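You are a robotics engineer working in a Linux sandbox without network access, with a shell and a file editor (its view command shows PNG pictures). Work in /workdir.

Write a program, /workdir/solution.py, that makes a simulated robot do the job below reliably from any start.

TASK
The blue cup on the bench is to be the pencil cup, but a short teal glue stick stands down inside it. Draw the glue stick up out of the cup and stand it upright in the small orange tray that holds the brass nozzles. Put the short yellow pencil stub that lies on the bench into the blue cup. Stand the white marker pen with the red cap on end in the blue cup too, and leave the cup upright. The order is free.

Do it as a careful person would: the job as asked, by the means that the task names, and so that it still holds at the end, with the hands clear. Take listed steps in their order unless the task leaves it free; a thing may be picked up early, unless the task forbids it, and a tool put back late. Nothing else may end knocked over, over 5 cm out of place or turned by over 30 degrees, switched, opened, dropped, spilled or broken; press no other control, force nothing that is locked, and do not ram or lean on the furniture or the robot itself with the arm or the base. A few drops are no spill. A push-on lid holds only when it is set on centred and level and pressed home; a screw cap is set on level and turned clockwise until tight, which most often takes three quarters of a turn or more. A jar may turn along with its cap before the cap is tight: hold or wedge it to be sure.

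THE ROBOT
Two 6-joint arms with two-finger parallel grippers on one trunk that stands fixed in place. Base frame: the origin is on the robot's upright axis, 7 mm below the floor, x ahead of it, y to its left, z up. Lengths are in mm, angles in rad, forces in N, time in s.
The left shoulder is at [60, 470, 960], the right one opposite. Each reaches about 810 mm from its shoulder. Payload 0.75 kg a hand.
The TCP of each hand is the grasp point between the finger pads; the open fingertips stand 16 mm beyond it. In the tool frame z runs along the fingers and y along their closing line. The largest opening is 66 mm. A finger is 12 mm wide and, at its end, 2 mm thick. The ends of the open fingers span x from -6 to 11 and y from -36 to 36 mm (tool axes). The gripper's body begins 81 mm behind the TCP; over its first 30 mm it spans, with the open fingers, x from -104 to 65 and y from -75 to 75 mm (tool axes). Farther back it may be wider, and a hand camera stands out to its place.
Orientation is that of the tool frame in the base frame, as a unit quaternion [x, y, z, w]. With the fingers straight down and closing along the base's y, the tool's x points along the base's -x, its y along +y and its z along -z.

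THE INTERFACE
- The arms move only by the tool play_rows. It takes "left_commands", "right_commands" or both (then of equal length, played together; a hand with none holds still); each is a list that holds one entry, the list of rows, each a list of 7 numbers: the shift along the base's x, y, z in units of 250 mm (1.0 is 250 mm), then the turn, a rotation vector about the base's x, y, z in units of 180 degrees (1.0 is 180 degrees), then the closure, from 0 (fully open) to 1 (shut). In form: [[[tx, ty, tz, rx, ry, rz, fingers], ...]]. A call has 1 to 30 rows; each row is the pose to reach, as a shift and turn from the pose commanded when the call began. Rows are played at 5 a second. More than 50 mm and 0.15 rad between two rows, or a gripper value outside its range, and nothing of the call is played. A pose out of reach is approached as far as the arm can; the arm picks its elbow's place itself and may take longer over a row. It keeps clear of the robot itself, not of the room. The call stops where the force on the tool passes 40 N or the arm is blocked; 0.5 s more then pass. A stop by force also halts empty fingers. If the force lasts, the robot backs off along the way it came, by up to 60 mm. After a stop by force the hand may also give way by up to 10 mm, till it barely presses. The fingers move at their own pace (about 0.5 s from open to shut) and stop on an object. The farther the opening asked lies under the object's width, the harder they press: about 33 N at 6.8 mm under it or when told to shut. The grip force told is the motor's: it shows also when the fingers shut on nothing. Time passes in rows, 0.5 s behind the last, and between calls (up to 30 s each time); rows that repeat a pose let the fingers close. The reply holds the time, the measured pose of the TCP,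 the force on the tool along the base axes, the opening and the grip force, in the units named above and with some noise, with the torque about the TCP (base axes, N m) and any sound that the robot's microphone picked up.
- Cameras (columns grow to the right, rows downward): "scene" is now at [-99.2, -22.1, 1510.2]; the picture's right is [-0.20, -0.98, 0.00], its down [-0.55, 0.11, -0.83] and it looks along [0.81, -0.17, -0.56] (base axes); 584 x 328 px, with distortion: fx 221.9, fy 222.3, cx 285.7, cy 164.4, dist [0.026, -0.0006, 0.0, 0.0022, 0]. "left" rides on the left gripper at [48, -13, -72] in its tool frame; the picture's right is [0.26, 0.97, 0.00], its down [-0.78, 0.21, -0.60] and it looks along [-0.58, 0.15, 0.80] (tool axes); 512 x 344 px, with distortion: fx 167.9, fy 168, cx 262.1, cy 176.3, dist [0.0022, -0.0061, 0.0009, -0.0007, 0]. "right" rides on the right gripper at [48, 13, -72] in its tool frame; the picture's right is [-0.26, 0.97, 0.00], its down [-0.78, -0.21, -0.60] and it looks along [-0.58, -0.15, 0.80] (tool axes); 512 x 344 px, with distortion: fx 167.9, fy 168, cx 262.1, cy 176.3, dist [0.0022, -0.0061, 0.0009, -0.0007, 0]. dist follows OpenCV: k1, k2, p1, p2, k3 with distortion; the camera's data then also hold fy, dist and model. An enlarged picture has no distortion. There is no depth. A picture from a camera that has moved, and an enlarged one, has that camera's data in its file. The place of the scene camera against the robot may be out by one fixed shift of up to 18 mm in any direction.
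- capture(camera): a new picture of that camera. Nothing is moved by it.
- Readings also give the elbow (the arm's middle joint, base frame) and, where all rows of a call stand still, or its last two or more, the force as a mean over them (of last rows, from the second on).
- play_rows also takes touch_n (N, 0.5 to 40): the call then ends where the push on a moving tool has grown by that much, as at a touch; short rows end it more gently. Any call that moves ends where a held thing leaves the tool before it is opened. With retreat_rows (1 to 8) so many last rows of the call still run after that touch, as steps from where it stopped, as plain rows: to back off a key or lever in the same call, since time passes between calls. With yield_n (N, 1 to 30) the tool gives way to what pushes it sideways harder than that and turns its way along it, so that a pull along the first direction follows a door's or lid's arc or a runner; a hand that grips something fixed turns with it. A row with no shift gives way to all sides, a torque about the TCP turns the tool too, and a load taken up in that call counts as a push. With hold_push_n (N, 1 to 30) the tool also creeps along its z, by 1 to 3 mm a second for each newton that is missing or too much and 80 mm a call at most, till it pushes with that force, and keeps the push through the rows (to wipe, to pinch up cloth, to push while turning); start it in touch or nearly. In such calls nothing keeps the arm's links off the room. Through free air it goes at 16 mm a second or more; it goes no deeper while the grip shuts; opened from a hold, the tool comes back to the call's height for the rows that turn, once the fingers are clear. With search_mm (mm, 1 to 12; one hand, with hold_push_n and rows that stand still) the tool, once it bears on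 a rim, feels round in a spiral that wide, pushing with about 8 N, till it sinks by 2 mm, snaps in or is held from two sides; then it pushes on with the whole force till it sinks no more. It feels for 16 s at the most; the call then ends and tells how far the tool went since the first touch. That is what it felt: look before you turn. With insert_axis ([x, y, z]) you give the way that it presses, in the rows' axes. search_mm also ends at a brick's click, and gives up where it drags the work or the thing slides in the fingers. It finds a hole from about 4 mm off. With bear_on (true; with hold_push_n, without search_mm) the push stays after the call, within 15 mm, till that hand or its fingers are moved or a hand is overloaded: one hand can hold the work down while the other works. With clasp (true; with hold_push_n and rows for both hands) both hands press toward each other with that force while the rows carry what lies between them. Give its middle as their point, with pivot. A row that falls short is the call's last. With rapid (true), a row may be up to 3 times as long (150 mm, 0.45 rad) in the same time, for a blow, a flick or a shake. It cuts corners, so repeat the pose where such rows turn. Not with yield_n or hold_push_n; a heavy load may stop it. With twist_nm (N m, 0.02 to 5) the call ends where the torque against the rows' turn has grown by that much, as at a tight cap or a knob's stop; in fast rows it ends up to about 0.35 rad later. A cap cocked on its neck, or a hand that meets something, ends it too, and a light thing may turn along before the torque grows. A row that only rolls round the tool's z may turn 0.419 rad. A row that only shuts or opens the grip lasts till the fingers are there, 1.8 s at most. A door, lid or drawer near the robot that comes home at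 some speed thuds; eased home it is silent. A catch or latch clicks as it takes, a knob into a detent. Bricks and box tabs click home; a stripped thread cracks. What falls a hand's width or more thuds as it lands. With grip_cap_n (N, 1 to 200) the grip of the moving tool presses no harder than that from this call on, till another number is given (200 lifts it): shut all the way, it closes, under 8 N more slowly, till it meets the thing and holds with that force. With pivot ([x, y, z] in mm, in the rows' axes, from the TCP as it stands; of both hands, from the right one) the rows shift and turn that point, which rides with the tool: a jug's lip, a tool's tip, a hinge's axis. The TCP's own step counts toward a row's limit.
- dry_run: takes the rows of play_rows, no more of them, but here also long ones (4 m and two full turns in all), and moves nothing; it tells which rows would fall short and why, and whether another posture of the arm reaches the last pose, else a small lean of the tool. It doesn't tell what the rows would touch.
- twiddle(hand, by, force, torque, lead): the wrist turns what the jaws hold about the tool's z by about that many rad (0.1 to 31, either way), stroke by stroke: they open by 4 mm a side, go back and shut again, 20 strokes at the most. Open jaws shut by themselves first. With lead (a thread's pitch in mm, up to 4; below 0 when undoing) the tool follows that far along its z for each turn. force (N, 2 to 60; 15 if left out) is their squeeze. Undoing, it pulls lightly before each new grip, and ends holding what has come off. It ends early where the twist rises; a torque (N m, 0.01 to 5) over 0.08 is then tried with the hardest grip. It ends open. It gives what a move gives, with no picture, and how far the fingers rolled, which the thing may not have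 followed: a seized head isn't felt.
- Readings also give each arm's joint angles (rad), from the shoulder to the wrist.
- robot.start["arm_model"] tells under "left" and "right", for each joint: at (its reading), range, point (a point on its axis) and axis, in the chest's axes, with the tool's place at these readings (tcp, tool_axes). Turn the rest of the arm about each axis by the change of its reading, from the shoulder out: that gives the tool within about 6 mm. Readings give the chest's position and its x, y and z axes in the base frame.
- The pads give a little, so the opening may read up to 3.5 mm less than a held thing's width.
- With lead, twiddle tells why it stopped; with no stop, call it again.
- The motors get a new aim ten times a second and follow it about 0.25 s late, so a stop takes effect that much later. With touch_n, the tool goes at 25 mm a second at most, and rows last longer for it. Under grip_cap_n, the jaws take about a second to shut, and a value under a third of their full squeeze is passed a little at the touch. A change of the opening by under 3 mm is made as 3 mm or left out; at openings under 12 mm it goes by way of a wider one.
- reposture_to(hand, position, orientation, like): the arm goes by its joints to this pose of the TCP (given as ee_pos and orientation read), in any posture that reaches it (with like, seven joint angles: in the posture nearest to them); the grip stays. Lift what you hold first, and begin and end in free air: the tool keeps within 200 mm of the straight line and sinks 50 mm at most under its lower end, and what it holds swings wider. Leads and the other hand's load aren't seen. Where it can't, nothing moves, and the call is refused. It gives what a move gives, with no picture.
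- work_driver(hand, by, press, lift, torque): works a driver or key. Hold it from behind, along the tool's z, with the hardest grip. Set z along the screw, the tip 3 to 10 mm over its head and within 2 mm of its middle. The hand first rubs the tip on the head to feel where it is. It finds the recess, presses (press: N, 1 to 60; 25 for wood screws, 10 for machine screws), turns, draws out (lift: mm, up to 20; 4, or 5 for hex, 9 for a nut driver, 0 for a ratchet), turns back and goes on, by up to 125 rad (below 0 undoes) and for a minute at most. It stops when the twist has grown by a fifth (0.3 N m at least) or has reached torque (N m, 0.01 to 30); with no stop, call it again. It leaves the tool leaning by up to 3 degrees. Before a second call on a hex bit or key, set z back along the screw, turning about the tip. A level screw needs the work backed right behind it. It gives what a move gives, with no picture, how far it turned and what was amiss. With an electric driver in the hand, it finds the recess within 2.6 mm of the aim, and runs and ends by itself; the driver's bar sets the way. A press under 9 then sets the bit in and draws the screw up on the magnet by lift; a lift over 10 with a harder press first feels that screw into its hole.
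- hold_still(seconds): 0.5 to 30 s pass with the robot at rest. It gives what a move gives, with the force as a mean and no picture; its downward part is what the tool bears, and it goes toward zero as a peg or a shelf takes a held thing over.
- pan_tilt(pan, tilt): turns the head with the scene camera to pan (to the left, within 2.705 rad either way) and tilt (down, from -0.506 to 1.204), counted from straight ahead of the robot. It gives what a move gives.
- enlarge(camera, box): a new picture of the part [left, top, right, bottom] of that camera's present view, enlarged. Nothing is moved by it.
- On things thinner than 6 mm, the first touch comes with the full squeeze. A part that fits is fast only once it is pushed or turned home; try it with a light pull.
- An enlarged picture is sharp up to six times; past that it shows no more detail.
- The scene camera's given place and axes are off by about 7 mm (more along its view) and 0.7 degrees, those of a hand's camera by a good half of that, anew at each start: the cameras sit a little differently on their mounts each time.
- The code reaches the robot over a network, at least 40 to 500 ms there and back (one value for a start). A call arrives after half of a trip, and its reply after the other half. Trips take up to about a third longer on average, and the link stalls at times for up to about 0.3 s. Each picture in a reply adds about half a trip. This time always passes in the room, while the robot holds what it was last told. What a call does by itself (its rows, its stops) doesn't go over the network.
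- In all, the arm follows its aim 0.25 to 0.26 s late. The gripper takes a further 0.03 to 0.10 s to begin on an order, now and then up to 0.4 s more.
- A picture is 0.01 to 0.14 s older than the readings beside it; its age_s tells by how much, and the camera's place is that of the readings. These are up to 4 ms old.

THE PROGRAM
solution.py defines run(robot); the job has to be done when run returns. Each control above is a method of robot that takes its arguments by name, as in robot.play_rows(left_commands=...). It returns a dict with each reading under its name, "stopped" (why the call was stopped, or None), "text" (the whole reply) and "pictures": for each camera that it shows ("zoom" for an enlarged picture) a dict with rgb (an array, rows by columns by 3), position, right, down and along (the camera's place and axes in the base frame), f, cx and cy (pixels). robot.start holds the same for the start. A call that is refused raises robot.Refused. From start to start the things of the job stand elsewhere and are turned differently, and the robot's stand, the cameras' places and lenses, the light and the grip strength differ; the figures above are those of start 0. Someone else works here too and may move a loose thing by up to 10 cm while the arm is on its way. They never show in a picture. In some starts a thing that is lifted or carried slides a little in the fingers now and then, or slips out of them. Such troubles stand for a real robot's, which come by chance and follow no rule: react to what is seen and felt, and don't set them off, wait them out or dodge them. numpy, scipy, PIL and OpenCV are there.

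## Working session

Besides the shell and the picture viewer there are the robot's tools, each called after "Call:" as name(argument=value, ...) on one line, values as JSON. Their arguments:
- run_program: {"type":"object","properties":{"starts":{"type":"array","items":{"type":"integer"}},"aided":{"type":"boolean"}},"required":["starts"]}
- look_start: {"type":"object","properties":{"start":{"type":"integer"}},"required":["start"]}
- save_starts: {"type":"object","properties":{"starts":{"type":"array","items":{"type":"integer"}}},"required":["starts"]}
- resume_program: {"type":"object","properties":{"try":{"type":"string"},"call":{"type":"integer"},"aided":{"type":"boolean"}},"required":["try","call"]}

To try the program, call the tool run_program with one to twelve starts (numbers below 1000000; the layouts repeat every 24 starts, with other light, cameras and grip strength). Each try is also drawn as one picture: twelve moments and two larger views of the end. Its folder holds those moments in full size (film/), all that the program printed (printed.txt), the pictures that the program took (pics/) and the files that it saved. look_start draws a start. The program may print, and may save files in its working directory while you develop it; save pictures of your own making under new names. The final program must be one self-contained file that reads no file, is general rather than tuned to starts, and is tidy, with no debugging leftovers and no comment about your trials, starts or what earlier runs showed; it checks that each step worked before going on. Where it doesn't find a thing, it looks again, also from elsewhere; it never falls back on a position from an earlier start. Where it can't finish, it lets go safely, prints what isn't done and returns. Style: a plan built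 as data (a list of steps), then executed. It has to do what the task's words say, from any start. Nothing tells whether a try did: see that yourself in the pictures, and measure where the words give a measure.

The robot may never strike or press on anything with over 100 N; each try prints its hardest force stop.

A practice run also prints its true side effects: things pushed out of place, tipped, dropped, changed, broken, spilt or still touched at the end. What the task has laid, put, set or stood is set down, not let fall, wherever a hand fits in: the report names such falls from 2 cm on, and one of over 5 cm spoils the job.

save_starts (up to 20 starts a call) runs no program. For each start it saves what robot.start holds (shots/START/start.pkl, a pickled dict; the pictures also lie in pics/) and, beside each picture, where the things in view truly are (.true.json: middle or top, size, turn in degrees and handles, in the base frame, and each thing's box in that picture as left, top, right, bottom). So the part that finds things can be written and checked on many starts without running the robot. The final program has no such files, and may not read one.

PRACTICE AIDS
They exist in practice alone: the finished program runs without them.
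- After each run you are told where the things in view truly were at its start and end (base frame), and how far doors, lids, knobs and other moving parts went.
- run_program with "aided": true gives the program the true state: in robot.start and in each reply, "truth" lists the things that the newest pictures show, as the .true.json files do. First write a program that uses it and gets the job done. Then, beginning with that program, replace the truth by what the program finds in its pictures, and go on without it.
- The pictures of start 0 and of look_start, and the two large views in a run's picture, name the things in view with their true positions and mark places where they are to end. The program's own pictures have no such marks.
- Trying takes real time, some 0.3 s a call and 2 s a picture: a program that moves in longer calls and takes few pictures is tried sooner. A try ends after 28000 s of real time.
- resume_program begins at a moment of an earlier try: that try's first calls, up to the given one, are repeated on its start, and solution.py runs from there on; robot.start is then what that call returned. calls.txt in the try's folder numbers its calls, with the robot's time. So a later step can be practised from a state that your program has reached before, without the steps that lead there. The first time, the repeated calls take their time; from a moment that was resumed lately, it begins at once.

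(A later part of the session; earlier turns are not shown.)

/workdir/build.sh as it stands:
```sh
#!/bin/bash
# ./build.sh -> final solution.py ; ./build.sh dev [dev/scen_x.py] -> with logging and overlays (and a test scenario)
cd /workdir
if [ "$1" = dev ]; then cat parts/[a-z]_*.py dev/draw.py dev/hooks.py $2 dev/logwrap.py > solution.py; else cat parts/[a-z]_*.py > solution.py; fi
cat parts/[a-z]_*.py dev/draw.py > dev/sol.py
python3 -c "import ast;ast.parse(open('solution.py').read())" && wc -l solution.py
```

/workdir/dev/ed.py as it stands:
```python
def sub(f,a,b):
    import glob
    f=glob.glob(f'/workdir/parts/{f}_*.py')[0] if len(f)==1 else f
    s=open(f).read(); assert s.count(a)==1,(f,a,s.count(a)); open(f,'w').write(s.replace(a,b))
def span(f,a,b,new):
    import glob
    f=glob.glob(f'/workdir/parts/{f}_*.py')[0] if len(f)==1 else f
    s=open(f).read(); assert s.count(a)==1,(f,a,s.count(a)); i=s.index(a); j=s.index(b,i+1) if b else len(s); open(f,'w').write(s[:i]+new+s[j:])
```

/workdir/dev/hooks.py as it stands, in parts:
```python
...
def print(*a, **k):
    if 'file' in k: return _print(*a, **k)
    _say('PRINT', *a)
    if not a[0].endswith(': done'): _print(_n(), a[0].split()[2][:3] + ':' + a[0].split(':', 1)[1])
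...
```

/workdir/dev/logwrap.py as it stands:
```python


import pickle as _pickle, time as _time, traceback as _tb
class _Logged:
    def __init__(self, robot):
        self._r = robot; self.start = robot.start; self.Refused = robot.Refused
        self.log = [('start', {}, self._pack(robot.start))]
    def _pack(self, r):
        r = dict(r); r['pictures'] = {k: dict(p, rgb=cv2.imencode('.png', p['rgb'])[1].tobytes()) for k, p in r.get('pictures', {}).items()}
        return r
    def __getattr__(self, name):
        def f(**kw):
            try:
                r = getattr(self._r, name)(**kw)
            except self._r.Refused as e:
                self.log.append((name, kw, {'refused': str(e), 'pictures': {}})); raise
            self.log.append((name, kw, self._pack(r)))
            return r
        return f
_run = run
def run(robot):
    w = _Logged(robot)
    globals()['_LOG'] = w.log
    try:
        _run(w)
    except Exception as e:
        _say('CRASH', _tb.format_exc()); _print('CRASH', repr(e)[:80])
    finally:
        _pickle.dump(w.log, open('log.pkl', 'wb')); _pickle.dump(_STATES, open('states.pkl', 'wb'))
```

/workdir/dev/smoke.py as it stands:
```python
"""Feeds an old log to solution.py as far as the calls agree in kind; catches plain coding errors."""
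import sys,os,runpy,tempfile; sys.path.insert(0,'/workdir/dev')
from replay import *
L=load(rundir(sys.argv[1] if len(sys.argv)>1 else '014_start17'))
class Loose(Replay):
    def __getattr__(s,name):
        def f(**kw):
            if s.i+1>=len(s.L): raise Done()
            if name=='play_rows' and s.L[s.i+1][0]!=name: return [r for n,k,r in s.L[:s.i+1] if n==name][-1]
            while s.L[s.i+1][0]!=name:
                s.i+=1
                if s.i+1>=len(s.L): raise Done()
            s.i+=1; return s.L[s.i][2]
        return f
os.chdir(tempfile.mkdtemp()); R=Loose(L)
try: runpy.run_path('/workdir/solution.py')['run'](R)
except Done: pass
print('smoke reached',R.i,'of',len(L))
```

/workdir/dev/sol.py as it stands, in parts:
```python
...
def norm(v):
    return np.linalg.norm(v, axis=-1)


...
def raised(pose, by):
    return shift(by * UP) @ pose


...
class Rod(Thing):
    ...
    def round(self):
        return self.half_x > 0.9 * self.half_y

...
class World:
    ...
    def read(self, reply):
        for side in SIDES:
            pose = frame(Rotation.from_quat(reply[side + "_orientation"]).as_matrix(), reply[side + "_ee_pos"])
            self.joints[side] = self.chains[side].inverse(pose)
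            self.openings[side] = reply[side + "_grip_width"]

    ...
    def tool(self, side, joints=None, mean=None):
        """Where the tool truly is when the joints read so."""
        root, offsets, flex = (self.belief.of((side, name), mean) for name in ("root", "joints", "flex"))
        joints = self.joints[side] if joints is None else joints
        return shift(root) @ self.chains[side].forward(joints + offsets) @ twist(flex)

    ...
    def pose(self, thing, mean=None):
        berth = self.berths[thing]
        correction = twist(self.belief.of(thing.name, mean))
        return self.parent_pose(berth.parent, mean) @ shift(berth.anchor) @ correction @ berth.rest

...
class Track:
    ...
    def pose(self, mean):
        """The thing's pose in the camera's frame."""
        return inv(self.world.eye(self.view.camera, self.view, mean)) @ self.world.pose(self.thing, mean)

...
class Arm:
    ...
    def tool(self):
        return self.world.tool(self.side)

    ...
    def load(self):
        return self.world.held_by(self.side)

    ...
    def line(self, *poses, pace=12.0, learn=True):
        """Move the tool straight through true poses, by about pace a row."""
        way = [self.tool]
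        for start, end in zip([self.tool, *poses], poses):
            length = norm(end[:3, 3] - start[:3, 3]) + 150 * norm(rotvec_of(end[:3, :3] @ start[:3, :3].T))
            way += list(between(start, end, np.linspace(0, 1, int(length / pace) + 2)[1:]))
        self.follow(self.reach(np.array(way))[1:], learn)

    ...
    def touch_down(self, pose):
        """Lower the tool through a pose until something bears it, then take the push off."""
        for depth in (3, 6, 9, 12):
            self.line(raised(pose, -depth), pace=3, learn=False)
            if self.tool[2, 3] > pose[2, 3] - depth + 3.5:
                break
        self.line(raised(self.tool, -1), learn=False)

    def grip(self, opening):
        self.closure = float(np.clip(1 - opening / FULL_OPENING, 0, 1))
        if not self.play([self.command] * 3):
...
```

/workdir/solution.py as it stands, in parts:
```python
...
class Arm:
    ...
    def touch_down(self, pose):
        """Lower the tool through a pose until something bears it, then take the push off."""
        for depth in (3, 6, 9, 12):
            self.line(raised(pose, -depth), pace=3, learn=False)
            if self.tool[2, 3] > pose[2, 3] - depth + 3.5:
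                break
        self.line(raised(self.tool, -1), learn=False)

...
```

```bash
cd /workdir && python3 - <<'E'
import glob,pickle,numpy as np,re,os
for d in ('runs/024_start116','runs/025_start116','runs/026_start140'):
    L=pickle.load(open(d+'/log.pkl','rb')); g=open(d+'/dbg.txt').read()
    for m in re.finditer(r'\[(\d+)\] STOP (.*limit at \d+)',g):
        n=int(m[1]); print(d,n,m[2][11:17],m[2][-3:])
        for k in range(n-3,n+3):
            r=L[k][2]
            if 'right_force' in r: print('  ',k,r['right_ee_pos'],r['right_force'],r['right_grip_width'],np.round(r['right_joint angles'],2)[[0,1,3,4,5]],' | '.join(x[:70] for x in re.findall(r'\[%d\] +((?:line|grip|travel).*)'%k,g))[:90])
E
```

```text
runs/024_start116 124 row 5   46
   121 [277.5, -478.1, 892.6] [0.1, 2.8, 8.4] 39.8 [ 0.49 -0.44  2.75 -0.86  0.8 ] line right [ 283.9 -465.2  896.3] miss [-0.3 -0.2  1.3]
   122 [277.1, -478.2, 891.9] [2.9, 4.3, 5.8] 29.9 [ 0.49 -0.44  2.75 -0.86  0.8 ] grip right 30.0 -> 29.9
   123 [281.7, -481.6, 883.4] [0.8, 2.1, 7.2] 29.9 [ 0.45 -0.39  2.75 -0.91  0.75] line right [ 287.9 -468.6  886.8] miss [-0.9 -0.2 -0. ]
   124 [287.0, -482.0, 882.7] [-5.0, 1.8, 4.2] 30.3 [ 0.45 -0.37  2.76 -0.96  0.73] 
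   125 [288.2, -482.2, 882.9] [-17.8, 9.0, 29.9] 30.3 [ 0.44 -0.37  2.75 -0.96  0.73] line right [ 294.  -468.9  886.2] miss [2.9 1.1 6.5]
   126 [289.8, -483.3, 883.3] [-0.2, 2.1, 6.5] 29.9 [ 0.44 -0.37  2.76 -0.98  0.72] line right [ 295.5 -470.   886.5] miss [ 1.5 -1.1  1.3]
runs/025_start116 38 row 6   40
   35 [277.4, -478.5, 892.2] [0.4, 3.0, 7.8] 40.1 [ 0.49 -0.44  2.74 -0.87  0.81] line right [ 284.  -464.4  895.4] miss [-0.8  0.2  0. ]
   36 [277.0, -478.9, 891.8] [2.8, 3.6, 6.7] 29.9 [ 0.49 -0.44  2.75 -0.87  0.8 ] grip right 30.0 -> 29.9
   37 [282.9, -483.1, 884.8] [0.5, 4.3, 8.5] 29.9 [ 0.44 -0.39  2.75 -0.92  0.75] line right [ 289.5 -468.8  887.9] miss [ 0.  -0.9  0.6]
   38 [286.1, -484.0, 882.8] [1.0, -0.7, -0.2] 30.3 [ 0.43 -0.38  2.75 -0.94  0.73] 
   39 [286.8, -484.5, 882.4] [-22.6, 4.6, 28.9] 30.6 [ 0.42 -0.38  2.75 -0.94  0.72] line right [ 293.3 -470.1  885.5] miss [ 1.5 -0.5  5.4]
   40 [287.0, -484.1, 882.2] [-10.2, 5.5, 10.6] 29.9 [ 0.42 -0.38  2.75 -0.94  0.72] line right [ 293.6 -469.7  885.4] miss [0.3 0.4 0.9]
runs/025_start116 100 row 5   42
   97 [285.4, -484.7, 884.2] [0.2, 2.9, 7.7] 29.6 [ 0.44 -0.38  2.75 -0.93  0.74] line right [ 290.5 -470.3  885.1] miss [-1.2 -0.4  0.6]
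   98 [286.2, -485.9, 882.8] [-12.5, -6.5, 3.4] 29.2 [ 0.43 -0.37  2.75 -0.94  0.74] line right [ 291.3 -471.5  883.6] miss [-0.5 -1.6 -0.9]
   99 [285.7, -484.7, 882.9] [-5.9, -7.5, -2.6] 29.2 [ 0.44 -0.37  2.74 -0.93  0.75] line right [ 290.8 -470.3  883.7] miss [-0.9 -0.4 -0.8]
   100 [290.6, -484.5, 882.6] [0.6, -0.3, 1.2] 29.9 [ 0.43 -0.36  2.74 -0.96  0.73] 
   101 [291.1, -484.6, 882.8] [-11.3, 8.0, 28.0] 30.3 [ 0.43 -0.36  2.75 -0.98  0.72] line right [ 295.8 -470.   883.5] miss [1.7 1.7 6.2]
   102 [291.1, -484.5, 882.8] [-5.5, 5.8, 9.9] 29.9 [ 0.43 -0.36  2.75 -0.98  0.72] line right [ 295.8 -469.9  883.6] miss [0.  0.1 1. ]
runs/025_start116 160 row 5   40
   157 [288.6, -479.6, 891.6] [0.2, 3.7, 6.4] 39.4 [ 0.46 -0.39  2.72 -0.89  0.78] line right [ 293.5 -465.1  892.2] miss [0.7 0.3 0.4]
   158 [288.1, -479.9, 891.1] [1.0, 3.9, 6.1] 29.6 [ 0.46 -0.39  2.72 -0.89  0.78] grip right 30.0 -> 29.6
   159 [292.0, -483.4, 883.4] [1.5, 4.1, 7.5] 29.6 [ 0.42 -0.35  2.73 -0.94  0.73] line right [ 296.7 -468.7  883.8] miss [-0.8  0.   0.1]
   160 [296.3, -484.0, 883.0] [-0.3, -0.4, 2.7] 29.9 [ 0.42 -0.34  2.73 -0.98  0.72] 
   161 [297.6, -483.9, 883.2] [-1.1, 0.9, 3.6] 29.6 [ 0.42 -0.33  2.73 -1.    0.72] 
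   162 [298.6, -484.6, 883.0] [-20.7, 9.2, 32.1] 30.3 [ 0.42 -0.33  2.73 -1.    0.71] line right [ 302.8 -469.7  883. ] miss [3.1 0.7 6.4]
runs/025_start116 161 row 3   40
   158 [288.1, -479.9, 891.1] [1.0, 3.9, 6.1] 29.6 [ 0.46 -0.39  2.72 -0.89  0.78] grip right 30.0 -> 29.6
   159 [292.0, -483.4, 883.4] [1.5, 4.1, 7.5] 29.6 [ 0.42 -0.35  2.73 -0.94  0.73] line right [ 296.7 -468.7  883.8] miss [-0.8  0.   0.1]
   160 [296.3, -484.0, 883.0] [-0.3, -0.4, 2.7] 29.9 [ 0.42 -0.34  2.73 -0.98  0.72] 
   161 [297.6, -483.9, 883.2] [-1.1, 0.9, 3.6] 29.6 [ 0.42 -0.33  2.73 -1.    0.72] 
   162 [298.6, -484.6, 883.0] [-20.7, 9.2, 32.1] 30.3 [ 0.42 -0.33  2.73 -1.    0.71] line right [ 302.8 -469.7  883. ] miss [3.1 0.7 6.4]
   163 [299.5, -484.9, 882.8] [-11.1, 3.4, 15.1] 29.6 [ 0.42 -0.33  2.73 -1.01  0.71] line right [ 303.6 -470.   882.7] miss [ 0.8 -0.3  0.7]
runs/026_start140 122 row 5   45
   119 [278.3, -477.6, 892.7] [0.3, 3.5, 8.0] 39.9 [ 0.5  -0.43  2.74 -0.87  0.81] line right [ 284.5 -467.3  894.1] miss [ 0.1  0.4 -0.2]
   120 [278.3, -477.9, 892.3] [0.5, 4.6, 6.8] 29.8 [ 0.5  -0.43  2.74 -0.87  0.81] grip right 30.0 -> 29.8
   121 [282.8, -481.5, 885.1] [-0.5, 3.0, 8.0] 29.8 [ 0.47 -0.39  2.75 -0.93  0.76] line right [ 288.7 -471.1  886.2] miss [-0.4 -0.   0.1]
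   122 [286.1, -481.0, 882.9] [2.8, 1.4, 3.9] 30.2 [ 0.45 -0.38  2.76 -0.96  0.73] 
   123 [287.4, -481.7, 882.8] [-18.1, 10.5, 33.1] 30.7 [ 0.45 -0.38  2.76 -0.96  0.73] line right [ 293.1 -471.3  884.1] miss [1.7 1.6 5. ]
   124 [288.2, -481.9, 883.0] [-5.2, 7.5, 15.8] 30.0 [ 0.44 -0.38  2.76 -0.98  0.72] line right [ 293.8 -471.4  884.2] miss [ 0.7 -0.2  1.1]
```

```bash
cd /workdir && python3 - <<'E'
import sys; sys.path.insert(0,'dev')
from ed import *
sub('e','''        """Lower the tool through a pose until something bears it, then take the push off."""
        for depth in (3, 6, 9, 12):
            self.line(raised(pose, -depth), pace=3, learn=False)
            if self.tool[2, 3] > pose[2, 3] - depth + 3.5:
''','''        """Lower the tool through a pose until something bears it, then take the push off.

        Near its shoulder the arm is stiff, so there it goes by shorter steps.
        """
        step = np.interp(norm(pose[:2, 3] - self.chain.shoulder[:2]), [250, 400], [1.2, 3])
        for depth in np.arange(2 * step - 3, 12.1, step):
            self.line(raised(pose, -depth), pace=step, learn=False)
            if self.tool[2, 3] > pose[2, 3] - depth + step + 0.5:
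''')
E
./build.sh && python3 dev/smoke.py 024_start114 | tail -2 && ./build.sh dev
```

```text
1693 solution.py
stand the marker pen in the cup: done
smoke reached 160 of 161
1780 solution.py
```

Call:
run_program(starts=[212,236,260,284], aided=true)

```text
start 212: the program ran to its end; ended at 187 s after 154 calls; force stops 0; side effects: none; picture: runs/034_start212/film.png
truly, at the start (base frame, mm): glue stick middle [374.0, -382.0, 923.0], turned 178.0 degrees; screw tray top [475.0, -262.0, 869.0], turned 164.0 degrees; carpenter pencil middle [321.0, -207.0, 869.0], turned 21.0 degrees; printed cup middle [374.0, -382.0, 903.0], turned 178.0 degrees; marker pen middle [310.0, -494.0, 875.0], turned 144.0 degrees; ball bearing middle [503.0, -436.0, 869.0], turned 178.0 degrees; hex driver middle [498.0, -536.0, 872.0], turned 178.0 degrees; ball bearing middle [504.0, -396.0, 869.0], turned 178.0 degrees; printed wheel middle [573.0, -408.0, 872.0], turned 178.0 degrees; screw tray middle [475.0, -262.0, 878.0], turned 164.0 degrees; brass nozzle middle [465.0, -252.0, 874.0], turned 154.0 degrees; brass nozzle middle [489.0, -259.0, 874.0], turned 154.0 degrees; sanding block middle [655.0, -361.0, 881.0], turned 178.0 degrees; test cube middle [497.0, -786.0, 881.0], turned -162.0 degrees; parts tray middle [635.0, -670.0, 878.0], turned -92.0 degrees
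truly, at the end (base frame, mm): glue stick middle [497.0, -283.0, 918.0], turned -174.0 degrees; screw tray top [475.0, -262.0, 869.0], turned 164.0 degrees; carpenter pencil middle [393.0, -386.0, 905.0], turned -99.0 degrees; printed cup middle [375.0, -382.0, 903.0], turned 178.0 degrees; marker pen middle [361.0, -377.0, 942.0], turned 125.0 degrees; ball bearing middle [503.0, -436.0, 869.0], turned 178.0 degrees; ball bearing middle [504.0, -396.0, 869.0], turned 178.0 degrees; hex driver middle [498.0, -536.0, 872.0], turned 178.0 degrees; screw tray middle [475.0, -262.0, 878.0], turned 164.0 degrees; brass nozzle middle [465.0, -251.0, 874.0], turned 154.0 degrees; brass nozzle middle [489.0, -258.0, 874.0], turned 154.0 degrees; printed wheel middle [573.0, -408.0, 872.0], turned 178.0 degrees
truly, parts that move: press ram slides from 0 (shut) to 62 (open) mm: -0 at the start, -0 to -0 on the way, -0 at the end; press lever turns from 0 (shut) to 110 (open) degrees: -0 at the start, -0 to -0 on the way, -0 at the end

start 236: the program ran to its end; ended at 208 s after 156 calls; force stops 0; side effects: none; picture: runs/034_start236/film.png
truly, at the start (base frame, mm): glue stick middle [374.0, -382.0, 923.0], turned 178.0 degrees; screw tray top [475.0, -262.0, 869.0], turned 164.0 degrees; carpenter pencil middle [322.0, -207.0, 869.0], turned 21.0 degrees; printed cup middle [374.0, -382.0, 903.0], turned 178.0 degrees; marker pen middle [310.0, -494.0, 875.0], turned 144.0 degrees; ball bearing middle [503.0, -436.0, 869.0], turned 178.0 degrees; ball bearing middle [504.0, -396.0, 869.0], turned 178.0 degrees; hex driver middle [498.0, -536.0, 872.0], turned 178.0 degrees; screw tray middle [475.0, -262.0, 878.0], turned 164.0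 degrees; printed wheel middle [574.0, -408.0, 872.0], turned 178.0 degrees; sanding block middle [655.0, -361.0, 881.0], turned 178.0 degrees
truly, at the end (base frame, mm): glue stick middle [495.0, -283.0, 918.0], turned -169.0 degrees; screw tray top [475.0, -262.0, 869.0], turned 164.0 degrees; carpenter pencil middle [394.0, -387.0, 905.0], turned -105.0 degrees; printed cup middle [375.0, -382.0, 903.0], turned 178.0 degrees; marker pen middle [364.0, -373.0, 942.0], turned 138.0 degrees; ball bearing middle [503.0, -436.0, 869.0], turned 178.0 degrees; ball bearing middle [504.0, -396.0, 869.0], turned 178.0 degrees; hex driver middle [498.0, -536.0, 872.0], turned 178.0 degrees; screw tray middle [475.0, -262.0, 878.0], turned 164.0 degrees; brass nozzle middle [465.0, -251.0, 874.0], turned 154.0 degrees; brass nozzle middle [489.0, -258.0, 874.0], turned 154.0 degrees; printed wheel middle [574.0, -408.0, 872.0], turned 178.0 degrees
truly, parts that move: press ram slides from 0 (shut) to 62 (open) mm: -0 at the start, -0 to -0 on the way, -0 at the end; press lever turns from 0 (shut) to 110 (open) degrees: -0 at the start, -0 to -0 on the way, -0 at the end

start 260: the program ran to its end; ended at 209 s after 156 calls; force stops 1, the hardest at 40 N; side effects: none; picture: runs/034_start260/film.png
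truly, at the start (base frame, mm): glue stick middle [374.0, -382.0, 923.0], turned 178.0 degrees; screw tray top [475.0, -262.0, 869.0], turned 164.0 degrees; carpenter pencil middle [322.0, -207.0, 869.0], turned 21.0 degrees; printed cup middle [374.0, -382.0, 903.0], turned 178.0 degrees; marker pen middle [310.0, -494.0, 875.0], turned 144.0 degrees; ball bearing middle [503.0, -436.0, 869.0], turned 178.0 degrees; hex driver middle [498.0, -536.0, 872.0], turned 178.0 degrees; ball bearing middle [504.0, -396.0, 869.0], turned 178.0 degrees; screw tray middle [475.0, -262.0, 878.0], turned 164.0 degrees; brass nozzle middle [465.0, -251.0, 874.0], turned 154.0 degrees; printed wheel middle [574.0, -408.0, 872.0], turned 178.0 degrees
truly, at the end (base frame, mm): glue stick middle [497.0, -284.0, 918.0], turned -174.0 degrees; screw tray top [475.0, -262.0, 869.0], turned 164.0 degrees; carpenter pencil middle [397.0, -383.0, 905.0], turned -98.0 degrees; printed cup middle [377.0, -381.0, 903.0], turned -178.0 degrees; marker pen middle [365.0, -376.0, 942.0], turned 139.0 degrees; ball bearing middle [503.0, -436.0, 869.0], turned 178.0 degrees; ball bearing middle [504.0, -396.0, 869.0], turned 178.0 degrees; hex driver middle [498.0, -536.0, 872.0], turned 178.0 degrees; screw tray middle [475.0, -262.0, 878.0], turned 164.0 degrees; brass nozzle middle [465.0, -251.0, 874.0], turned 154.0 degrees; brass nozzle middle [489.0, -258.0, 874.0], turned 154.0 degrees; printed wheel middle [574.0, -408.0, 872.0], turned 178.0 degrees
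truly, parts that move: press ram slides from 0 (shut) to 62 (open) mm: -0 at the start, -0 to -0 on the way, -0 at the end; press lever turns from 0 (shut) to 110 (open) degrees: -0 at the start, -0 to -0 on the way, -0 at the end

start 284: the program ran to its end; ended at 205 s after 157 calls; force stops 0; side effects: none; picture: runs/034_start284/film.png
truly, at the start (base frame, mm): glue stick middle [374.0, -382.0, 923.0], turned 178.0 degrees; screw tray top [475.0, -262.0, 869.0], turned 164.0 degrees; carpenter pencil middle [321.0, -207.0, 869.0], turned 21.0 degrees; printed cup middle [374.0, -382.0, 903.0], turned 178.0 degrees; marker pen middle [310.0, -494.0, 875.0], turned 144.0 degrees; screw tray middle [475.0, -262.0, 878.0], turned 164.0 degrees; ball bearing middle [504.0, -396.0, 869.0], turned 178.0 degrees; ball bearing middle [503.0, -436.0, 869.0], turned 178.0 degrees; printed wheel middle [573.0, -408.0, 872.0], turned 178.0 degrees
truly, at the end (base frame, mm): glue stick middle [497.0, -284.0, 918.0], turned -172.0 degrees; screw tray top [475.0, -262.0, 869.0], turned 164.0 degrees; carpenter pencil middle [388.0, -370.0, 905.0], turned -53.0 degrees; printed cup middle [374.0, -382.0, 903.0], turned 178.0 degrees; marker pen middle [367.0, -394.0, 942.0], turned -3.0 degrees; ball bearing middle [503.0, -436.0, 869.0], turned 178.0 degrees; ball bearing middle [504.0, -396.0, 869.0], turned 178.0 degrees; hex driver middle [498.0, -536.0, 872.0], turned 178.0 degrees; screw tray middle [475.0, -262.0, 878.0], turned 164.0 degrees; brass nozzle middle [465.0, -251.0, 874.0], turned 154.0 degrees; brass nozzle middle [489.0, -258.0, 874.0], turned 154.0 degrees; printed wheel middle [573.0, -408.0, 872.0], turned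 178.0 degrees
truly, parts that move: press ram slides from 0 (shut) to 62 (open) mm: -0 at the start, -0 to -0 on the way, -0 at the end; press lever turns from 0 (shut) to 110 (open) degrees: -0 at the start, -0 to -0 on the way, -0 at the end
```

```bash
cd /workdir && ./build.sh && python3 - <<'E'
import glob,pickle,numpy as np,re,os
for d in sorted(glob.glob('runs/034_*')):
    L=pickle.load(open(d+'/log.pkl','rb')); g=open(d+'/dbg.txt').read()
    n=int(re.findall(r'\[(\d+)\] grip right 0 ',g)[-1]); print(d, 'max', max(round(np.linalg.norm(r['right_force'])) for _,_,r in L if 'right_force' in r))
    for k in range(n-6,n+1):
        r=L[k][2]
        if 'right_force' in r: print('  ',k,r['right_ee_pos'][2],r['right_force'],' '.join(re.sub(r'\[.*\] miss','',x) for x in re.findall(r'\[%d\] +((?:line|grip|travel).*)'%k,g))[:60])
E
```

```text
1693 solution.py
runs/034_start212 max 22
   120 892.6 [0.1, 3.6, 9.2] line right  [-0.2 -0.  -0.4]
   121 891.5 [-1.9, 2.4, 5.4] grip right 30.0 -> 29.9
   122 884.9 [1.1, 4.6, 7.1] line right  [-0.1 -0.2 -0. ]
   123 882.9 [-6.8, 5.1, 13.6] line right  [-0.1  0.2  1.5]
   124 882.9 [-11.0, 3.6, 19.2] line right  [0.6 0.7 2.5]
   125 882.8 [-5.3, 1.3, 11.8] line right  [-0.2 -0.1  0.9]
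   126 883.0 [-2.2, 2.1, 9.9] grip right 0 -> 19.0
runs/034_start236 max 23
   122 893.8 [0.0, 3.9, 7.9] line right  [ 0.3 -0.5  0.4]
   123 893.4 [1.3, 0.4, 8.0] grip right 30.0 -> 29.8
   124 885.1 [0.9, 4.0, 8.3] line right  [-0.7 -0.3 -0.5]
   125 883.0 [-13.6, 0.5, 4.4] line right  [-1.1 -0.4  0.9]
   126 882.8 [0.1, -1.7, 10.8] line right  [ 0.8 -0.3  1.8]
   127 882.7 [-3.8, -0.3, 7.1] line right  [-0.   0.   0.9]
   128 882.8 [-3.2, -0.7, 4.7] grip right 0 -> 18.8
runs/034_start260 max 24
   122 893.6 [2.9, 1.8, 6.7] grip right 30.0 -> 30.0
   123 885.1 [1.0, 3.4, 7.6] line right  [-0.3 -0.3 -0.1]
   124 883.2 [-5.9, 5.5, 14.0] line right  [-0.7 -0.6  1.4]
   125 882.8 [-11.2, 0.6, 20.7] line right  [-0.2 -0.8  2.2]
   126 882.7 [-7.0, 1.3, 17.6] line right  [-0.   0.   0.9]
   127 882.9 [1.3, -0.9, 1.1] 
   128 882.6 [2.0, 6.5, 0.6] grip right 0 -> 19.1
runs/034_start284 max 22
   123 892.8 [-0.9, 3.8, 8.2] line right  [-0.9  0.  -0.6]
   124 891.7 [4.1, 4.4, 4.8] grip right 30.0 -> 29.9
   125 885.7 [-0.7, 3.2, 8.6] line right  [-0.3 -0.2  0.5]
   126 882.8 [-3.1, 4.1, 12.5] line right  [0.8 0.7 0.9]
   127 882.9 [-5.0, 4.2, 17.0] line right  [1.3 0.4 2.2]
   128 882.7 [-1.9, 12.0, 13.5] line right  [ 0.1 -0.1  0.8]
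   129 882.8 [-1.7, 2.1, 8.8] grip right 0 -> 19.1
```

```bash
cd /workdir && python3 - <<'E'
import sys; sys.path.insert(0,'dev')
from ed import *
sub('e','''self.line(raised(self.tool, -1), learn=False)''','''self.line(raised(self.tool, -step / 3), learn=False)''')
E
./build.sh && python3 dev/smoke.py 024_start114 | tail -2 && cp solution.py /tmp/final_v3.py && diff /tmp/final_v2.py solution.py
```

```text
1693 solution.py
stand the marker pen in the cup: done
smoke reached 160 of 161
935,938c935,942
<         """Lower the tool through a pose until something bears it, then take the push off."""
<         for depth in (3, 6, 9, 12):
<             self.line(raised(pose, -depth), pace=3, learn=False)
<             if self.tool[2, 3] > pose[2, 3] - depth + 3.5:
---
>         """Lower the tool through a pose until something bears it, then take the push off.
> 
>         Near its shoulder the arm is stiff, so there it goes by shorter steps.
>         """
>         step = np.interp(norm(pose[:2, 3] - self.chain.shoulder[:2]), [250, 400], [1.2, 3])
>         for depth in np.arange(2 * step - 3, 12.1, step):
>             self.line(raised(pose, -depth), pace=step, learn=False)
>             if self.tool[2, 3] > pose[2, 3] - depth + step + 0.5:
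940c944
<         self.line(raised(self.tool, -1), learn=False)
---
>         self.line(raised(self.tool, -step / 3), learn=False)
```

Call:
run_program(starts=[1056,1057,1058,1059,1060,1061,1062,1063,1064,1065,1066,1067])

```text
start 1056: the program ran to its end; ended at 244 s after 157 calls; force stops 0; side effects: none; picture: runs/035_start1056/film.png
truly, at the start (base frame, mm): glue stick middle [531.0, 18.0, 925.0], turned -133.0 degrees; screw tray top [539.0, 292.0, 870.0], turned 125.0 degrees; carpenter pencil middle [502.0, 121.0, 871.0], turned -121.0 degrees; printed cup middle [531.0, 18.0, 905.0], turned -133.0 degrees; marker pen middle [629.0, -151.0, 876.0], turned 36.0 degrees; screw tray middle [539.0, 292.0, 880.0], turned 125.0 degrees; ball bearing middle [627.0, 107.0, 871.0], turned -133.0 degrees
truly, at the end (base frame, mm): glue stick middle [543.0, 264.0, 920.0], turned -71.0 degrees; screw tray top [539.0, 292.0, 870.0], turned 125.0 degrees; carpenter pencil middle [547.0, 5.0, 907.0], turned 48.0 degrees; printed cup middle [532.0, 18.0, 905.0], turned -132.0 degrees; marker pen middle [521.0, 28.0, 944.0], turned 3.0 degrees; screw tray middle [539.0, 292.0, 880.0], turned 125.0 degrees
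truly, parts that move: press ram slides from 0 (shut) to 62 (open) mm: -0 at the start, -0 to -0 on the way, -0 at the end; press lever turns from 0 (shut) to 110 (open) degrees: -0 at the start, -0 to -0 on the way, -0 at the end
stand the glue stick in the tray: done
put the pencil stub into the cup: done
stand the marker pen in the cup: done

start 1057: the program ran to its end; ended at 224 s after 163 calls; force stops 0; side effects: none; picture: runs/035_start1057/film.png
truly, at the start (base frame, mm): glue stick middle [525.0, -45.0, 915.0], turned -131.0 degrees; screw tray top [496.0, 184.0, 861.0], turned -123.0 degrees; carpenter pencil middle [398.0, 53.0, 861.0], turned -53.0 degrees; printed cup middle [525.0, -45.0, 896.0], turned -131.0 degrees; marker pen middle [646.0, -197.0, 867.0], turned 117.0 degrees; screw tray middle [496.0, 184.0, 870.0], turned -123.0 degrees; ball bearing middle [618.0, 47.0, 861.0], turned -131.0 degrees
truly, at the end (base frame, mm): glue stick middle [525.0, 199.0, 910.0], turned -24.0 degrees; screw tray top [496.0, 184.0, 861.0], turned -123.0 degrees; carpenter pencil middle [539.0, -33.0, 897.0], turned 129.0 degrees; printed cup middle [525.0, -45.0, 896.0], turned -131.0 degrees; marker pen middle [512.0, -51.0, 935.0], turned 78.0 degrees; brass nozzle middle [496.0, 199.0, 866.0], turned -133.0 degrees; brass nozzle middle [483.0, 178.0, 866.0], turned -133.0 degrees; screw tray middle [496.0, 184.0, 870.0], turned -123.0 degrees; press ram middle [694.0, 337.0, 1021.0], slid to -0.0 (shut 0.0, open 62.0)
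truly, parts that move: press ram slides from 0 (shut) to 62 (open) mm: -0 at the start, -0 to -0 on the way, -0 at the end; press lever turns from 0 (shut) to 110 (open) degrees: -0 at the start, -0 to -0 on the way, -0 at the end
stand the glue stick in the tray: done
put the pencil stub into the cup: done
stand the marker pen in the cup: done

start 1058: the program ran to its end; ended at 256 s after 162 calls; force stops 0; side effects: none; picture: runs/035_start1058/film.png
truly, at the start (base frame, mm): glue stick middle [536.0, 27.0, 909.0], turned -132.0 degrees; screw tray top [479.0, 129.0, 855.0], turned -22.0 degrees; carpenter pencil middle [409.0, 172.0, 855.0], turned 140.0 degrees; printed cup middle [536.0, 27.0, 889.0], turned -132.0 degrees; marker pen middle [542.0, -167.0, 861.0], turned 175.0 degrees; screw tray middle [479.0, 129.0, 864.0], turned -22.0 degrees; ball bearing middle [631.0, 116.0, 855.0], turned -132.0 degrees; ball bearing middle [661.0, 90.0, 855.0], turned -132.0 degrees
truly, at the end (base frame, mm): glue stick middle [462.0, 153.0, 904.0], turned -93.0 degrees; screw tray top [479.0, 129.0, 855.0], turned -22.0 degrees; carpenter pencil middle [550.0, 12.0, 892.0], turned -138.0 degrees; printed cup middle [537.0, 27.0, 889.0], turned -132.0 degrees; marker pen middle [529.0, 33.0, 928.0], turned 83.0 degrees
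truly, parts that move: press ram slides from 0 (shut) to 62 (open) mm: -0 at the start, -0 to -0 on the way, -0 at the end; press lever turns from 0 (shut) to 110 (open) degrees: -0 at the start, -0 to -0 on the way, -0 at the end
stand the glue stick in the tray: done
put the pencil stub into the cup: done
stand the marker pen in the cup: done

start 1059: the program ran to its end; ended at 216 s after 168 calls; force stops 0; side effects: none; picture: runs/035_start1059/film.png
truly, at the start (base frame, mm): glue stick middle [505.0, -32.0, 913.0], turned -137.0 degrees; screw tray top [480.0, 138.0, 858.0], turned 98.0 degrees; carpenter pencil middle [321.0, 11.0, 859.0], turned 19.0 degrees; printed cup middle [505.0, -32.0, 893.0], turned -137.0 degrees; marker pen middle [612.0, -243.0, 864.0], turned -166.0 degrees; screw tray middle [480.0, 138.0, 868.0], turned 98.0 degrees
truly, at the end (base frame, mm): glue stick middle [467.0, 108.0, 908.0], turned -148.0 degrees; screw tray top [480.0, 138.0, 858.0], turned 98.0 degrees; carpenter pencil middle [521.0, -15.0, 895.0], turned 104.0 degrees; printed cup middle [505.0, -31.0, 893.0], turned -136.0 degrees; marker pen middle [488.0, -30.0, 921.0], turned 172.0 degrees
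truly, parts that move: press ram slides from 0 (shut) to 62 (open) mm: -0 at the start, -0 to -0 on the way, -0 at the end; press lever turns from 0 (shut) to 110 (open) degrees: -0 at the start, -0 to -0 on the way, -0 at the end
stand the glue stick in the tray: done
put the pencil stub into the cup: done
stand the marker pen in the cup: done

start 1060: the program ran to its end; ended at 196 s after 156 calls; force stops 0; side effects: none; picture: runs/035_start1060/film.png
truly, at the start (base frame, mm): glue stick middle [522.0, 30.0, 910.0], turned -134.0 degrees; screw tray top [522.0, 253.0, 856.0], turned -62.0 degrees; carpenter pencil middle [420.0, 27.0, 856.0], turned -56.0 degrees; printed cup middle [522.0, 30.0, 890.0], turned -134.0 degrees; marker pen middle [624.0, -216.0, 862.0], turned 166.0 degrees; screw tray middle [522.0, 253.0, 865.0], turned -62.0 degrees; ball bearing middle [620.0, 116.0, 856.0], turned -134.0 degrees
truly, at the end (base frame, mm): glue stick middle [526.0, 283.0, 905.0], turned -151.0 degrees; screw tray top [522.0, 253.0, 856.0], turned -62.0 degrees; carpenter pencil middle [536.0, 16.0, 892.0], turned 44.0 degrees; printed cup middle [522.0, 30.0, 890.0], turned -134.0 degrees; marker pen middle [512.0, 39.0, 929.0], turned 58.0 degrees; screw tray middle [522.0, 253.0, 865.0], turned -62.0 degrees; brass nozzle middle [522.0, 238.0, 861.0], turned -72.0 degrees
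truly, parts that move: press ram slides from 0 (shut) to 62 (open) mm: -0 at the start, -0 to -0 on the way, -0 at the end; press lever turns from 0 (shut) to 110 (open) degrees: -0 at the start, -0 to -0 on the way, -0 at the end
stand the glue stick in the tray: done
put the pencil stub into the cup: done
stand the marker pen in the cup: done

start 1061: the program ran to its end; ended at 283 s after 200 calls; force stops 0; side effects: none; picture: runs/035_start1061/film.png
truly, at the start (base frame, mm): glue stick middle [551.0, 20.0, 919.0], turned -95.0 degrees; screw tray top [407.0, 248.0, 864.0], turned -78.0 degrees; carpenter pencil middle [385.0, 143.0, 865.0], turned -10.0 degrees; printed cup middle [551.0, 20.0, 899.0], turned -95.0 degrees; marker pen middle [638.0, -82.0, 870.0], turned -33.0 degrees; brass nozzle middle [403.0, 234.0, 869.0], turned -88.0 degrees; brass nozzle middle [398.0, 259.0, 869.0], turned -88.0 degrees; screw tray middle [407.0, 248.0, 874.0], turned -78.0 degrees; press ram middle [468.0, 429.0, 1024.0], slid to -0.0 (shut 0.0, open 62.0); ball bearing middle [573.0, 149.0, 865.0], turned -95.0 degrees; sanding block middle [547.0, 302.0, 876.0], turned -95.0 degrees; press lever middle [509.0, 468.0, 1121.0], turned to -0.0 degrees (shut 0.0, open 110.0); printed wheel middle [589.0, 217.0, 867.0], turned -95.0 degrees; cleaning cloth middle [295.0, 295.0, 727.0], its own corners [[300.0, 408.0, 648.0], [281.0, 181.0, 656.0], [294.0, 188.0, 656.0], [306.0, 415.0, 663.0]], 9% lying open; ball bearing middle [613.0, 145.0, 865.0], turned -95.0 degrees
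truly, at the end (base frame, mm): glue stick middle [420.0, 278.0, 914.0], turned 47.0 degrees; screw tray top [408.0, 248.0, 864.0], turned -78.0 degrees; carpenter pencil middle [567.0, 8.0, 901.0], turned 51.0 degrees; printed cup middle [552.0, 20.0, 899.0], turned -95.0 degrees; marker pen middle [540.0, 30.0, 938.0], turned -65.0 degrees; press ram middle [468.0, 429.0, 1024.0], slid to -0.0 (shut 0.0, open 62.0); press lever middle [509.0, 468.0, 1121.0], turned to -0.0 degrees (shut 0.0, open 110.0); screw tray middle [408.0, 248.0, 874.0], turned -78.0 degrees; sanding block middle [547.0, 302.0, 876.0], turned -95.0 degrees; cleaning cloth middle [295.0, 295.0, 727.0], its own corners [[300.0, 408.0, 648.0], [281.0, 181.0, 656.0], [294.0, 188.0, 656.0], [306.0, 415.0, 663.0]], 9% lying open; steel cup middle [637.0, 414.0, 891.0], turned -95.0 degrees
truly, parts that move: press ram slides from 0 (shut) to 62 (open) mm: -0 at the start, -0 to -0 on the way, -0 at the end; press lever turns from 0 (shut) to 110 (open) degrees: -0 at the start, -0 to -0 on the way, -0 at the end
stand the marker pen in the cup: the fingers didn't close on the marker pen
stand the glue stick in the tray: done
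put the pencil stub into the cup: done
stand the marker pen in the cup: done

start 1062: the program ran to its end; ended at 205 s after 158 calls; force stops 0; side effects: none; picture: runs/035_start1062/film.png
truly, at the start (base frame, mm): glue stick middle [547.0, 23.0, 927.0], turned -129.0 degrees; screw tray top [538.0, 267.0, 872.0], turned 63.0 degrees; carpenter pencil middle [433.0, 115.0, 873.0], turned -136.0 degrees; printed cup middle [547.0, 23.0, 907.0], turned -129.0 degrees; marker pen middle [567.0, -138.0, 878.0], turned 117.0 degrees; screw tray middle [538.0, 267.0, 882.0], turned 63.0 degrees; ball bearing middle [638.0, 117.0, 873.0], turned -129.0 degrees
truly, at the end (base frame, mm): glue stick middle [537.0, 297.0, 922.0], turned -151.0 degrees; screw tray top [538.0, 267.0, 872.0], turned 62.0 degrees; carpenter pencil middle [558.0, 14.0, 907.0], turned 49.0 degrees; printed cup middle [547.0, 24.0, 907.0], turned -130.0 degrees; marker pen middle [530.0, 30.0, 946.0], turned -10.0 degrees; screw tray middle [538.0, 267.0, 882.0], turned 62.0 degrees; brass nozzle middle [539.0, 252.0, 877.0], turned 52.0 degrees; press ram middle [708.0, 408.0, 1032.0], slid to -0.0 (shut 0.0, open 62.0)
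truly, parts that move: press ram slides from 0 (shut) to 62 (open) mm: -0 at the start, -0 to -0 on the way, -0 at the end; press lever turns from 0 (shut) to 110 (open) degrees: -0 at the start, -0 to -0 on the way, -0 at the end
stand the glue stick in the tray: done
put the pencil stub into the cup: done
stand the marker pen in the cup: done

start 1063: the program ran to its end; ended at 209 s after 159 calls; force stops 0; side effects: none; picture: runs/035_start1063/film.png
truly, at the start (base frame, mm): glue stick middle [541.0, 64.0, 926.0], turned -134.0 degrees; screw tray top [578.0, 307.0, 872.0], turned -125.0 degrees; carpenter pencil middle [478.0, 137.0, 872.0], turned -9.0 degrees; printed cup middle [541.0, 64.0, 906.0], turned -134.0 degrees; marker pen middle [485.0, 5.0, 878.0], turned -33.0 degrees; screw tray middle [578.0, 307.0, 881.0], turned -125.0 degrees; ball bearing middle [639.0, 151.0, 872.0], turned -134.0 degrees
truly, at the end (base frame, mm): glue stick middle [604.0, 320.0, 921.0], turned -85.0 degrees; screw tray top [578.0, 308.0, 872.0], turned -125.0 degrees; carpenter pencil middle [561.0, 59.0, 908.0], turned -108.0 degrees; printed cup middle [542.0, 64.0, 906.0], turned -134.0 degrees; marker pen middle [530.0, 65.0, 945.0], turned -13.0 degrees; brass nozzle middle [565.0, 302.0, 877.0], turned -135.0 degrees; brass nozzle middle [579.0, 322.0, 877.0], turned -135.0 degrees; screw tray middle [578.0, 308.0, 881.0], turned -125.0 degrees
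truly, parts that move: press ram slides from 0 (shut) to 62 (open) mm: -0 at the start, -0 to -0 on the way, -0 at the end; press lever turns from 0 (shut) to 110 (open) degrees: -0 at the start, -0 to -0 on the way, -0 at the end
stand the glue stick in the tray: done
put the pencil stub into the cup: done
stand the marker pen in the cup: done

start 1064: the program ran to its end; ended at 249 s after 160 calls; force stops 0; side effects: none; picture: runs/035_start1064/film.png
truly, at the start (base frame, mm): glue stick middle [504.0, -10.0, 926.0], turned -128.0 degrees; screw tray top [450.0, 192.0, 871.0], turned -85.0 degrees; carpenter pencil middle [454.0, -77.0, 872.0], turned 13.0 degrees; printed cup middle [504.0, -10.0, 906.0], turned -128.0 degrees; marker pen middle [511.0, -165.0, 878.0], turned 22.0 degrees; brass nozzle middle [444.0, 179.0, 876.0], turned -95.0 degrees; brass nozzle middle [442.0, 204.0, 876.0], turned -95.0 degrees; screw tray middle [450.0, 192.0, 881.0], turned -85.0 degrees; ball bearing middle [592.0, 86.0, 872.0], turned -128.0 degrees; ball bearing middle [623.0, 61.0, 872.0], turned -128.0 degrees
truly, at the end (base frame, mm): glue stick middle [466.0, 221.0, 921.0], turned -135.0 degrees; screw tray top [450.0, 192.0, 871.0], turned -85.0 degrees; carpenter pencil middle [521.0, 7.0, 908.0], turned 134.0 degrees; printed cup middle [507.0, -7.0, 906.0], turned -129.0 degrees; marker pen middle [499.0, -18.0, 945.0], turned 3.0 degrees; press ram middle [657.0, 378.0, 1031.0], slid to -0.0 (shut 0.0, open 62.0); screw tray middle [450.0, 192.0, 881.0], turned -85.0 degrees; brass nozzle middle [444.0, 179.0, 877.0], turned -95.0 degrees; press lever middle [712.0, 389.0, 1129.0], turned to -0.0 degrees (shut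 0.0, open 110.0); cleaning cloth middle [439.0, 360.0, 734.0], its own corners [[504.0, 452.0, 656.0], [365.0, 272.0, 663.0], [379.0, 271.0, 664.0], [513.0, 454.0, 670.0]], 9% lying open
truly, parts that move: press ram slides from 0 (shut) to 62 (open) mm: -0 at the start, -0 to -0 on the way, -0 at the end; press lever turns from 0 (shut) to 110 (open) degrees: -0 at the start, -0 to -0 on the way, -0 at the end
stand the glue stick in the tray: done
put the pencil stub into the cup: done
stand the marker pen in the cup: done

start 1065: the program ran to its end; ended at 209 s after 160 calls; force stops 0; side effects: none; picture: runs/035_start1065/film.png
truly, at the start (base frame, mm): glue stick middle [550.0, 89.0, 919.0], turned -132.0 degrees; screw tray top [505.0, 237.0, 864.0], turned 130.0 degrees; carpenter pencil middle [439.0, 186.0, 865.0], turned 60.0 degrees; printed cup middle [550.0, 89.0, 899.0], turned -132.0 degrees; marker pen middle [595.0, -101.0, 870.0], turned -163.0 degrees; screw tray middle [505.0, 237.0, 874.0], turned 130.0 degrees; ball bearing middle [645.0, 178.0, 865.0], turned -132.0 degrees; ball bearing middle [674.0, 151.0, 865.0], turned -132.0 degrees
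truly, at the end (base frame, mm): glue stick middle [506.0, 207.0, 914.0], turned -101.0 degrees; screw tray top [505.0, 237.0, 864.0], turned 130.0 degrees; carpenter pencil middle [564.0, 80.0, 900.0], turned -127.0 degrees; printed cup middle [551.0, 90.0, 899.0], turned -132.0 degrees; marker pen middle [539.0, 101.0, 938.0], turned 104.0 degrees; brass nozzle middle [503.0, 252.0, 869.0], turned 120.0 degrees; screw tray middle [505.0, 237.0, 874.0], turned 130.0 degrees; brass nozzle middle [519.0, 232.0, 869.0], turned 120.0 degrees
truly, parts that move: press ram slides from 0 (shut) to 62 (open) mm: -0 at the start, -0 to -0 on the way, -0 at the end; press lever turns from 0 (shut) to 110 (open) degrees: -0 at the start, -0 to -0 on the way, -0 at the end
stand the glue stick in the tray: done
put the pencil stub into the cup: done
stand the marker pen in the cup: done

start 1066: the program ran to its end; ended at 274 s after 180 calls; force stops 0; side effects: none; picture: runs/035_start1066/film.png
truly, at the start (base frame, mm): glue stick middle [519.0, -11.0, 917.0], turned -136.0 degrees; screw tray top [579.0, 253.0, 862.0], turned 65.0 degrees; carpenter pencil middle [445.0, 42.0, 863.0], turned -143.0 degrees; printed cup middle [519.0, -11.0, 897.0], turned -136.0 degrees; marker pen middle [620.0, -133.0, 869.0], turned 42.0 degrees; screw tray middle [579.0, 253.0, 872.0], turned 65.0 degrees; ball bearing middle [620.0, 72.0, 863.0], turned -136.0 degrees; ball bearing middle [648.0, 43.0, 863.0], turned -136.0 degrees
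truly, at the end (base frame, mm): glue stick middle [554.0, 234.0, 912.0], turned -160.0 degrees; carpenter pencil middle [534.0, -26.0, 899.0], turned 45.0 degrees; printed cup middle [520.0, -12.0, 897.0], turned -136.0 degrees; marker pen middle [509.0, -3.0, 936.0], turned -80.0 degrees; screw tray middle [579.0, 253.0, 872.0], turned 65.0 degrees
truly, parts that move: press ram slides from 0 (shut) to 62 (open) mm: -0 at the start, -0 to -0 on the way, -0 at the end; press lever turns from 0 (shut) to 110 (open) degrees: -0 at the start, -0 to -0 on the way, -0 at the end
put the pencil stub into the cup: the pencil stub is not where it was
stand the glue stick in the tray: done
put the pencil stub into the cup: done
stand the marker pen in the cup: done

start 1067: the program ran to its end; ended at 236 s after 161 calls; force stops 0; side effects: none; picture: runs/035_start1067/film.png
truly, at the start (base frame, mm): glue stick middle [519.0, -6.0, 910.0], turned -134.0 degrees; screw tray top [580.0, 292.0, 855.0], turned -159.0 degrees; carpenter pencil middle [467.0, 113.0, 856.0], turned 116.0 degrees; printed cup middle [519.0, -6.0, 890.0], turned -134.0 degrees; marker pen middle [609.0, -254.0, 861.0], turned 11.0 degrees
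truly, at the end (base frame, mm): glue stick middle [610.0, 287.0, 905.0], turned -92.0 degrees; screw tray top [580.0, 292.0, 855.0], turned -159.0 degrees; carpenter pencil middle [535.0, -23.0, 892.0], turned -139.0 degrees; printed cup middle [521.0, -7.0, 890.0], turned -134.0 degrees; marker pen middle [511.0, 4.0, 929.0], turned 76.0 degrees; screw tray middle [580.0, 292.0, 865.0], turned -159.0 degrees
truly, parts that move: press ram slides from 0 (shut) to 62 (open) mm: -0 at the start, -0 to -0 on the way, -0 at the end; press lever turns from 0 (shut) to 110 (open) degrees: -0 at the start, -0 to -0 on the way, -0 at the end
stand the glue stick in the tray: done
put the pencil stub into the cup: done
stand the marker pen in the cup: done
```

```bash
cd /workdir; python3 - <<'E'
import cv2,glob,numpy as np,os
t=[]
fs=sorted(glob.glob('runs/035_start1059/pics/*.png'))
gs=sorted(glob.glob('runs/035_start1061/pics/*.png'))
print([os.path.basename(f)[:5] for f in gs[-36:]])
for f in [fs[i] for i in (-10,-9,-8,-7,-5,-1)]+[gs[i] for i in (-29,-24,-23,-21,-17,-13)]:
    im=cv2.resize(cv2.imread(f),(400,240),interpolation=cv2.INTER_AREA)
    cv2.putText(im,f[14:18]+' '+os.path.basename(f)[:3],(3,14),0,.5,(0,255,255),1); t.append(im)
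cv2.imwrite('/tmp/a.png',np.vstack([np.hstack(t[i:i+3]) for i in range(0,len(t),3)]))
E
```

```text
['114_z', '115_z', '118_z', '119_z', '133_z', '134_z', '135_z', '136_z', '141_z', '142_r', '144_z', '145_z', '147_z', '149_z', '170_z', '171_z', '172_z', '173_z', '178_z', '179_r', '181_z', '182_z', '184_z', '185_z', '205_z', '206_r', '208_z', '209_z', '212_z', '213_z', '227_z', '228_z', '229_z', '230_z', '231_z', '232_z']
```

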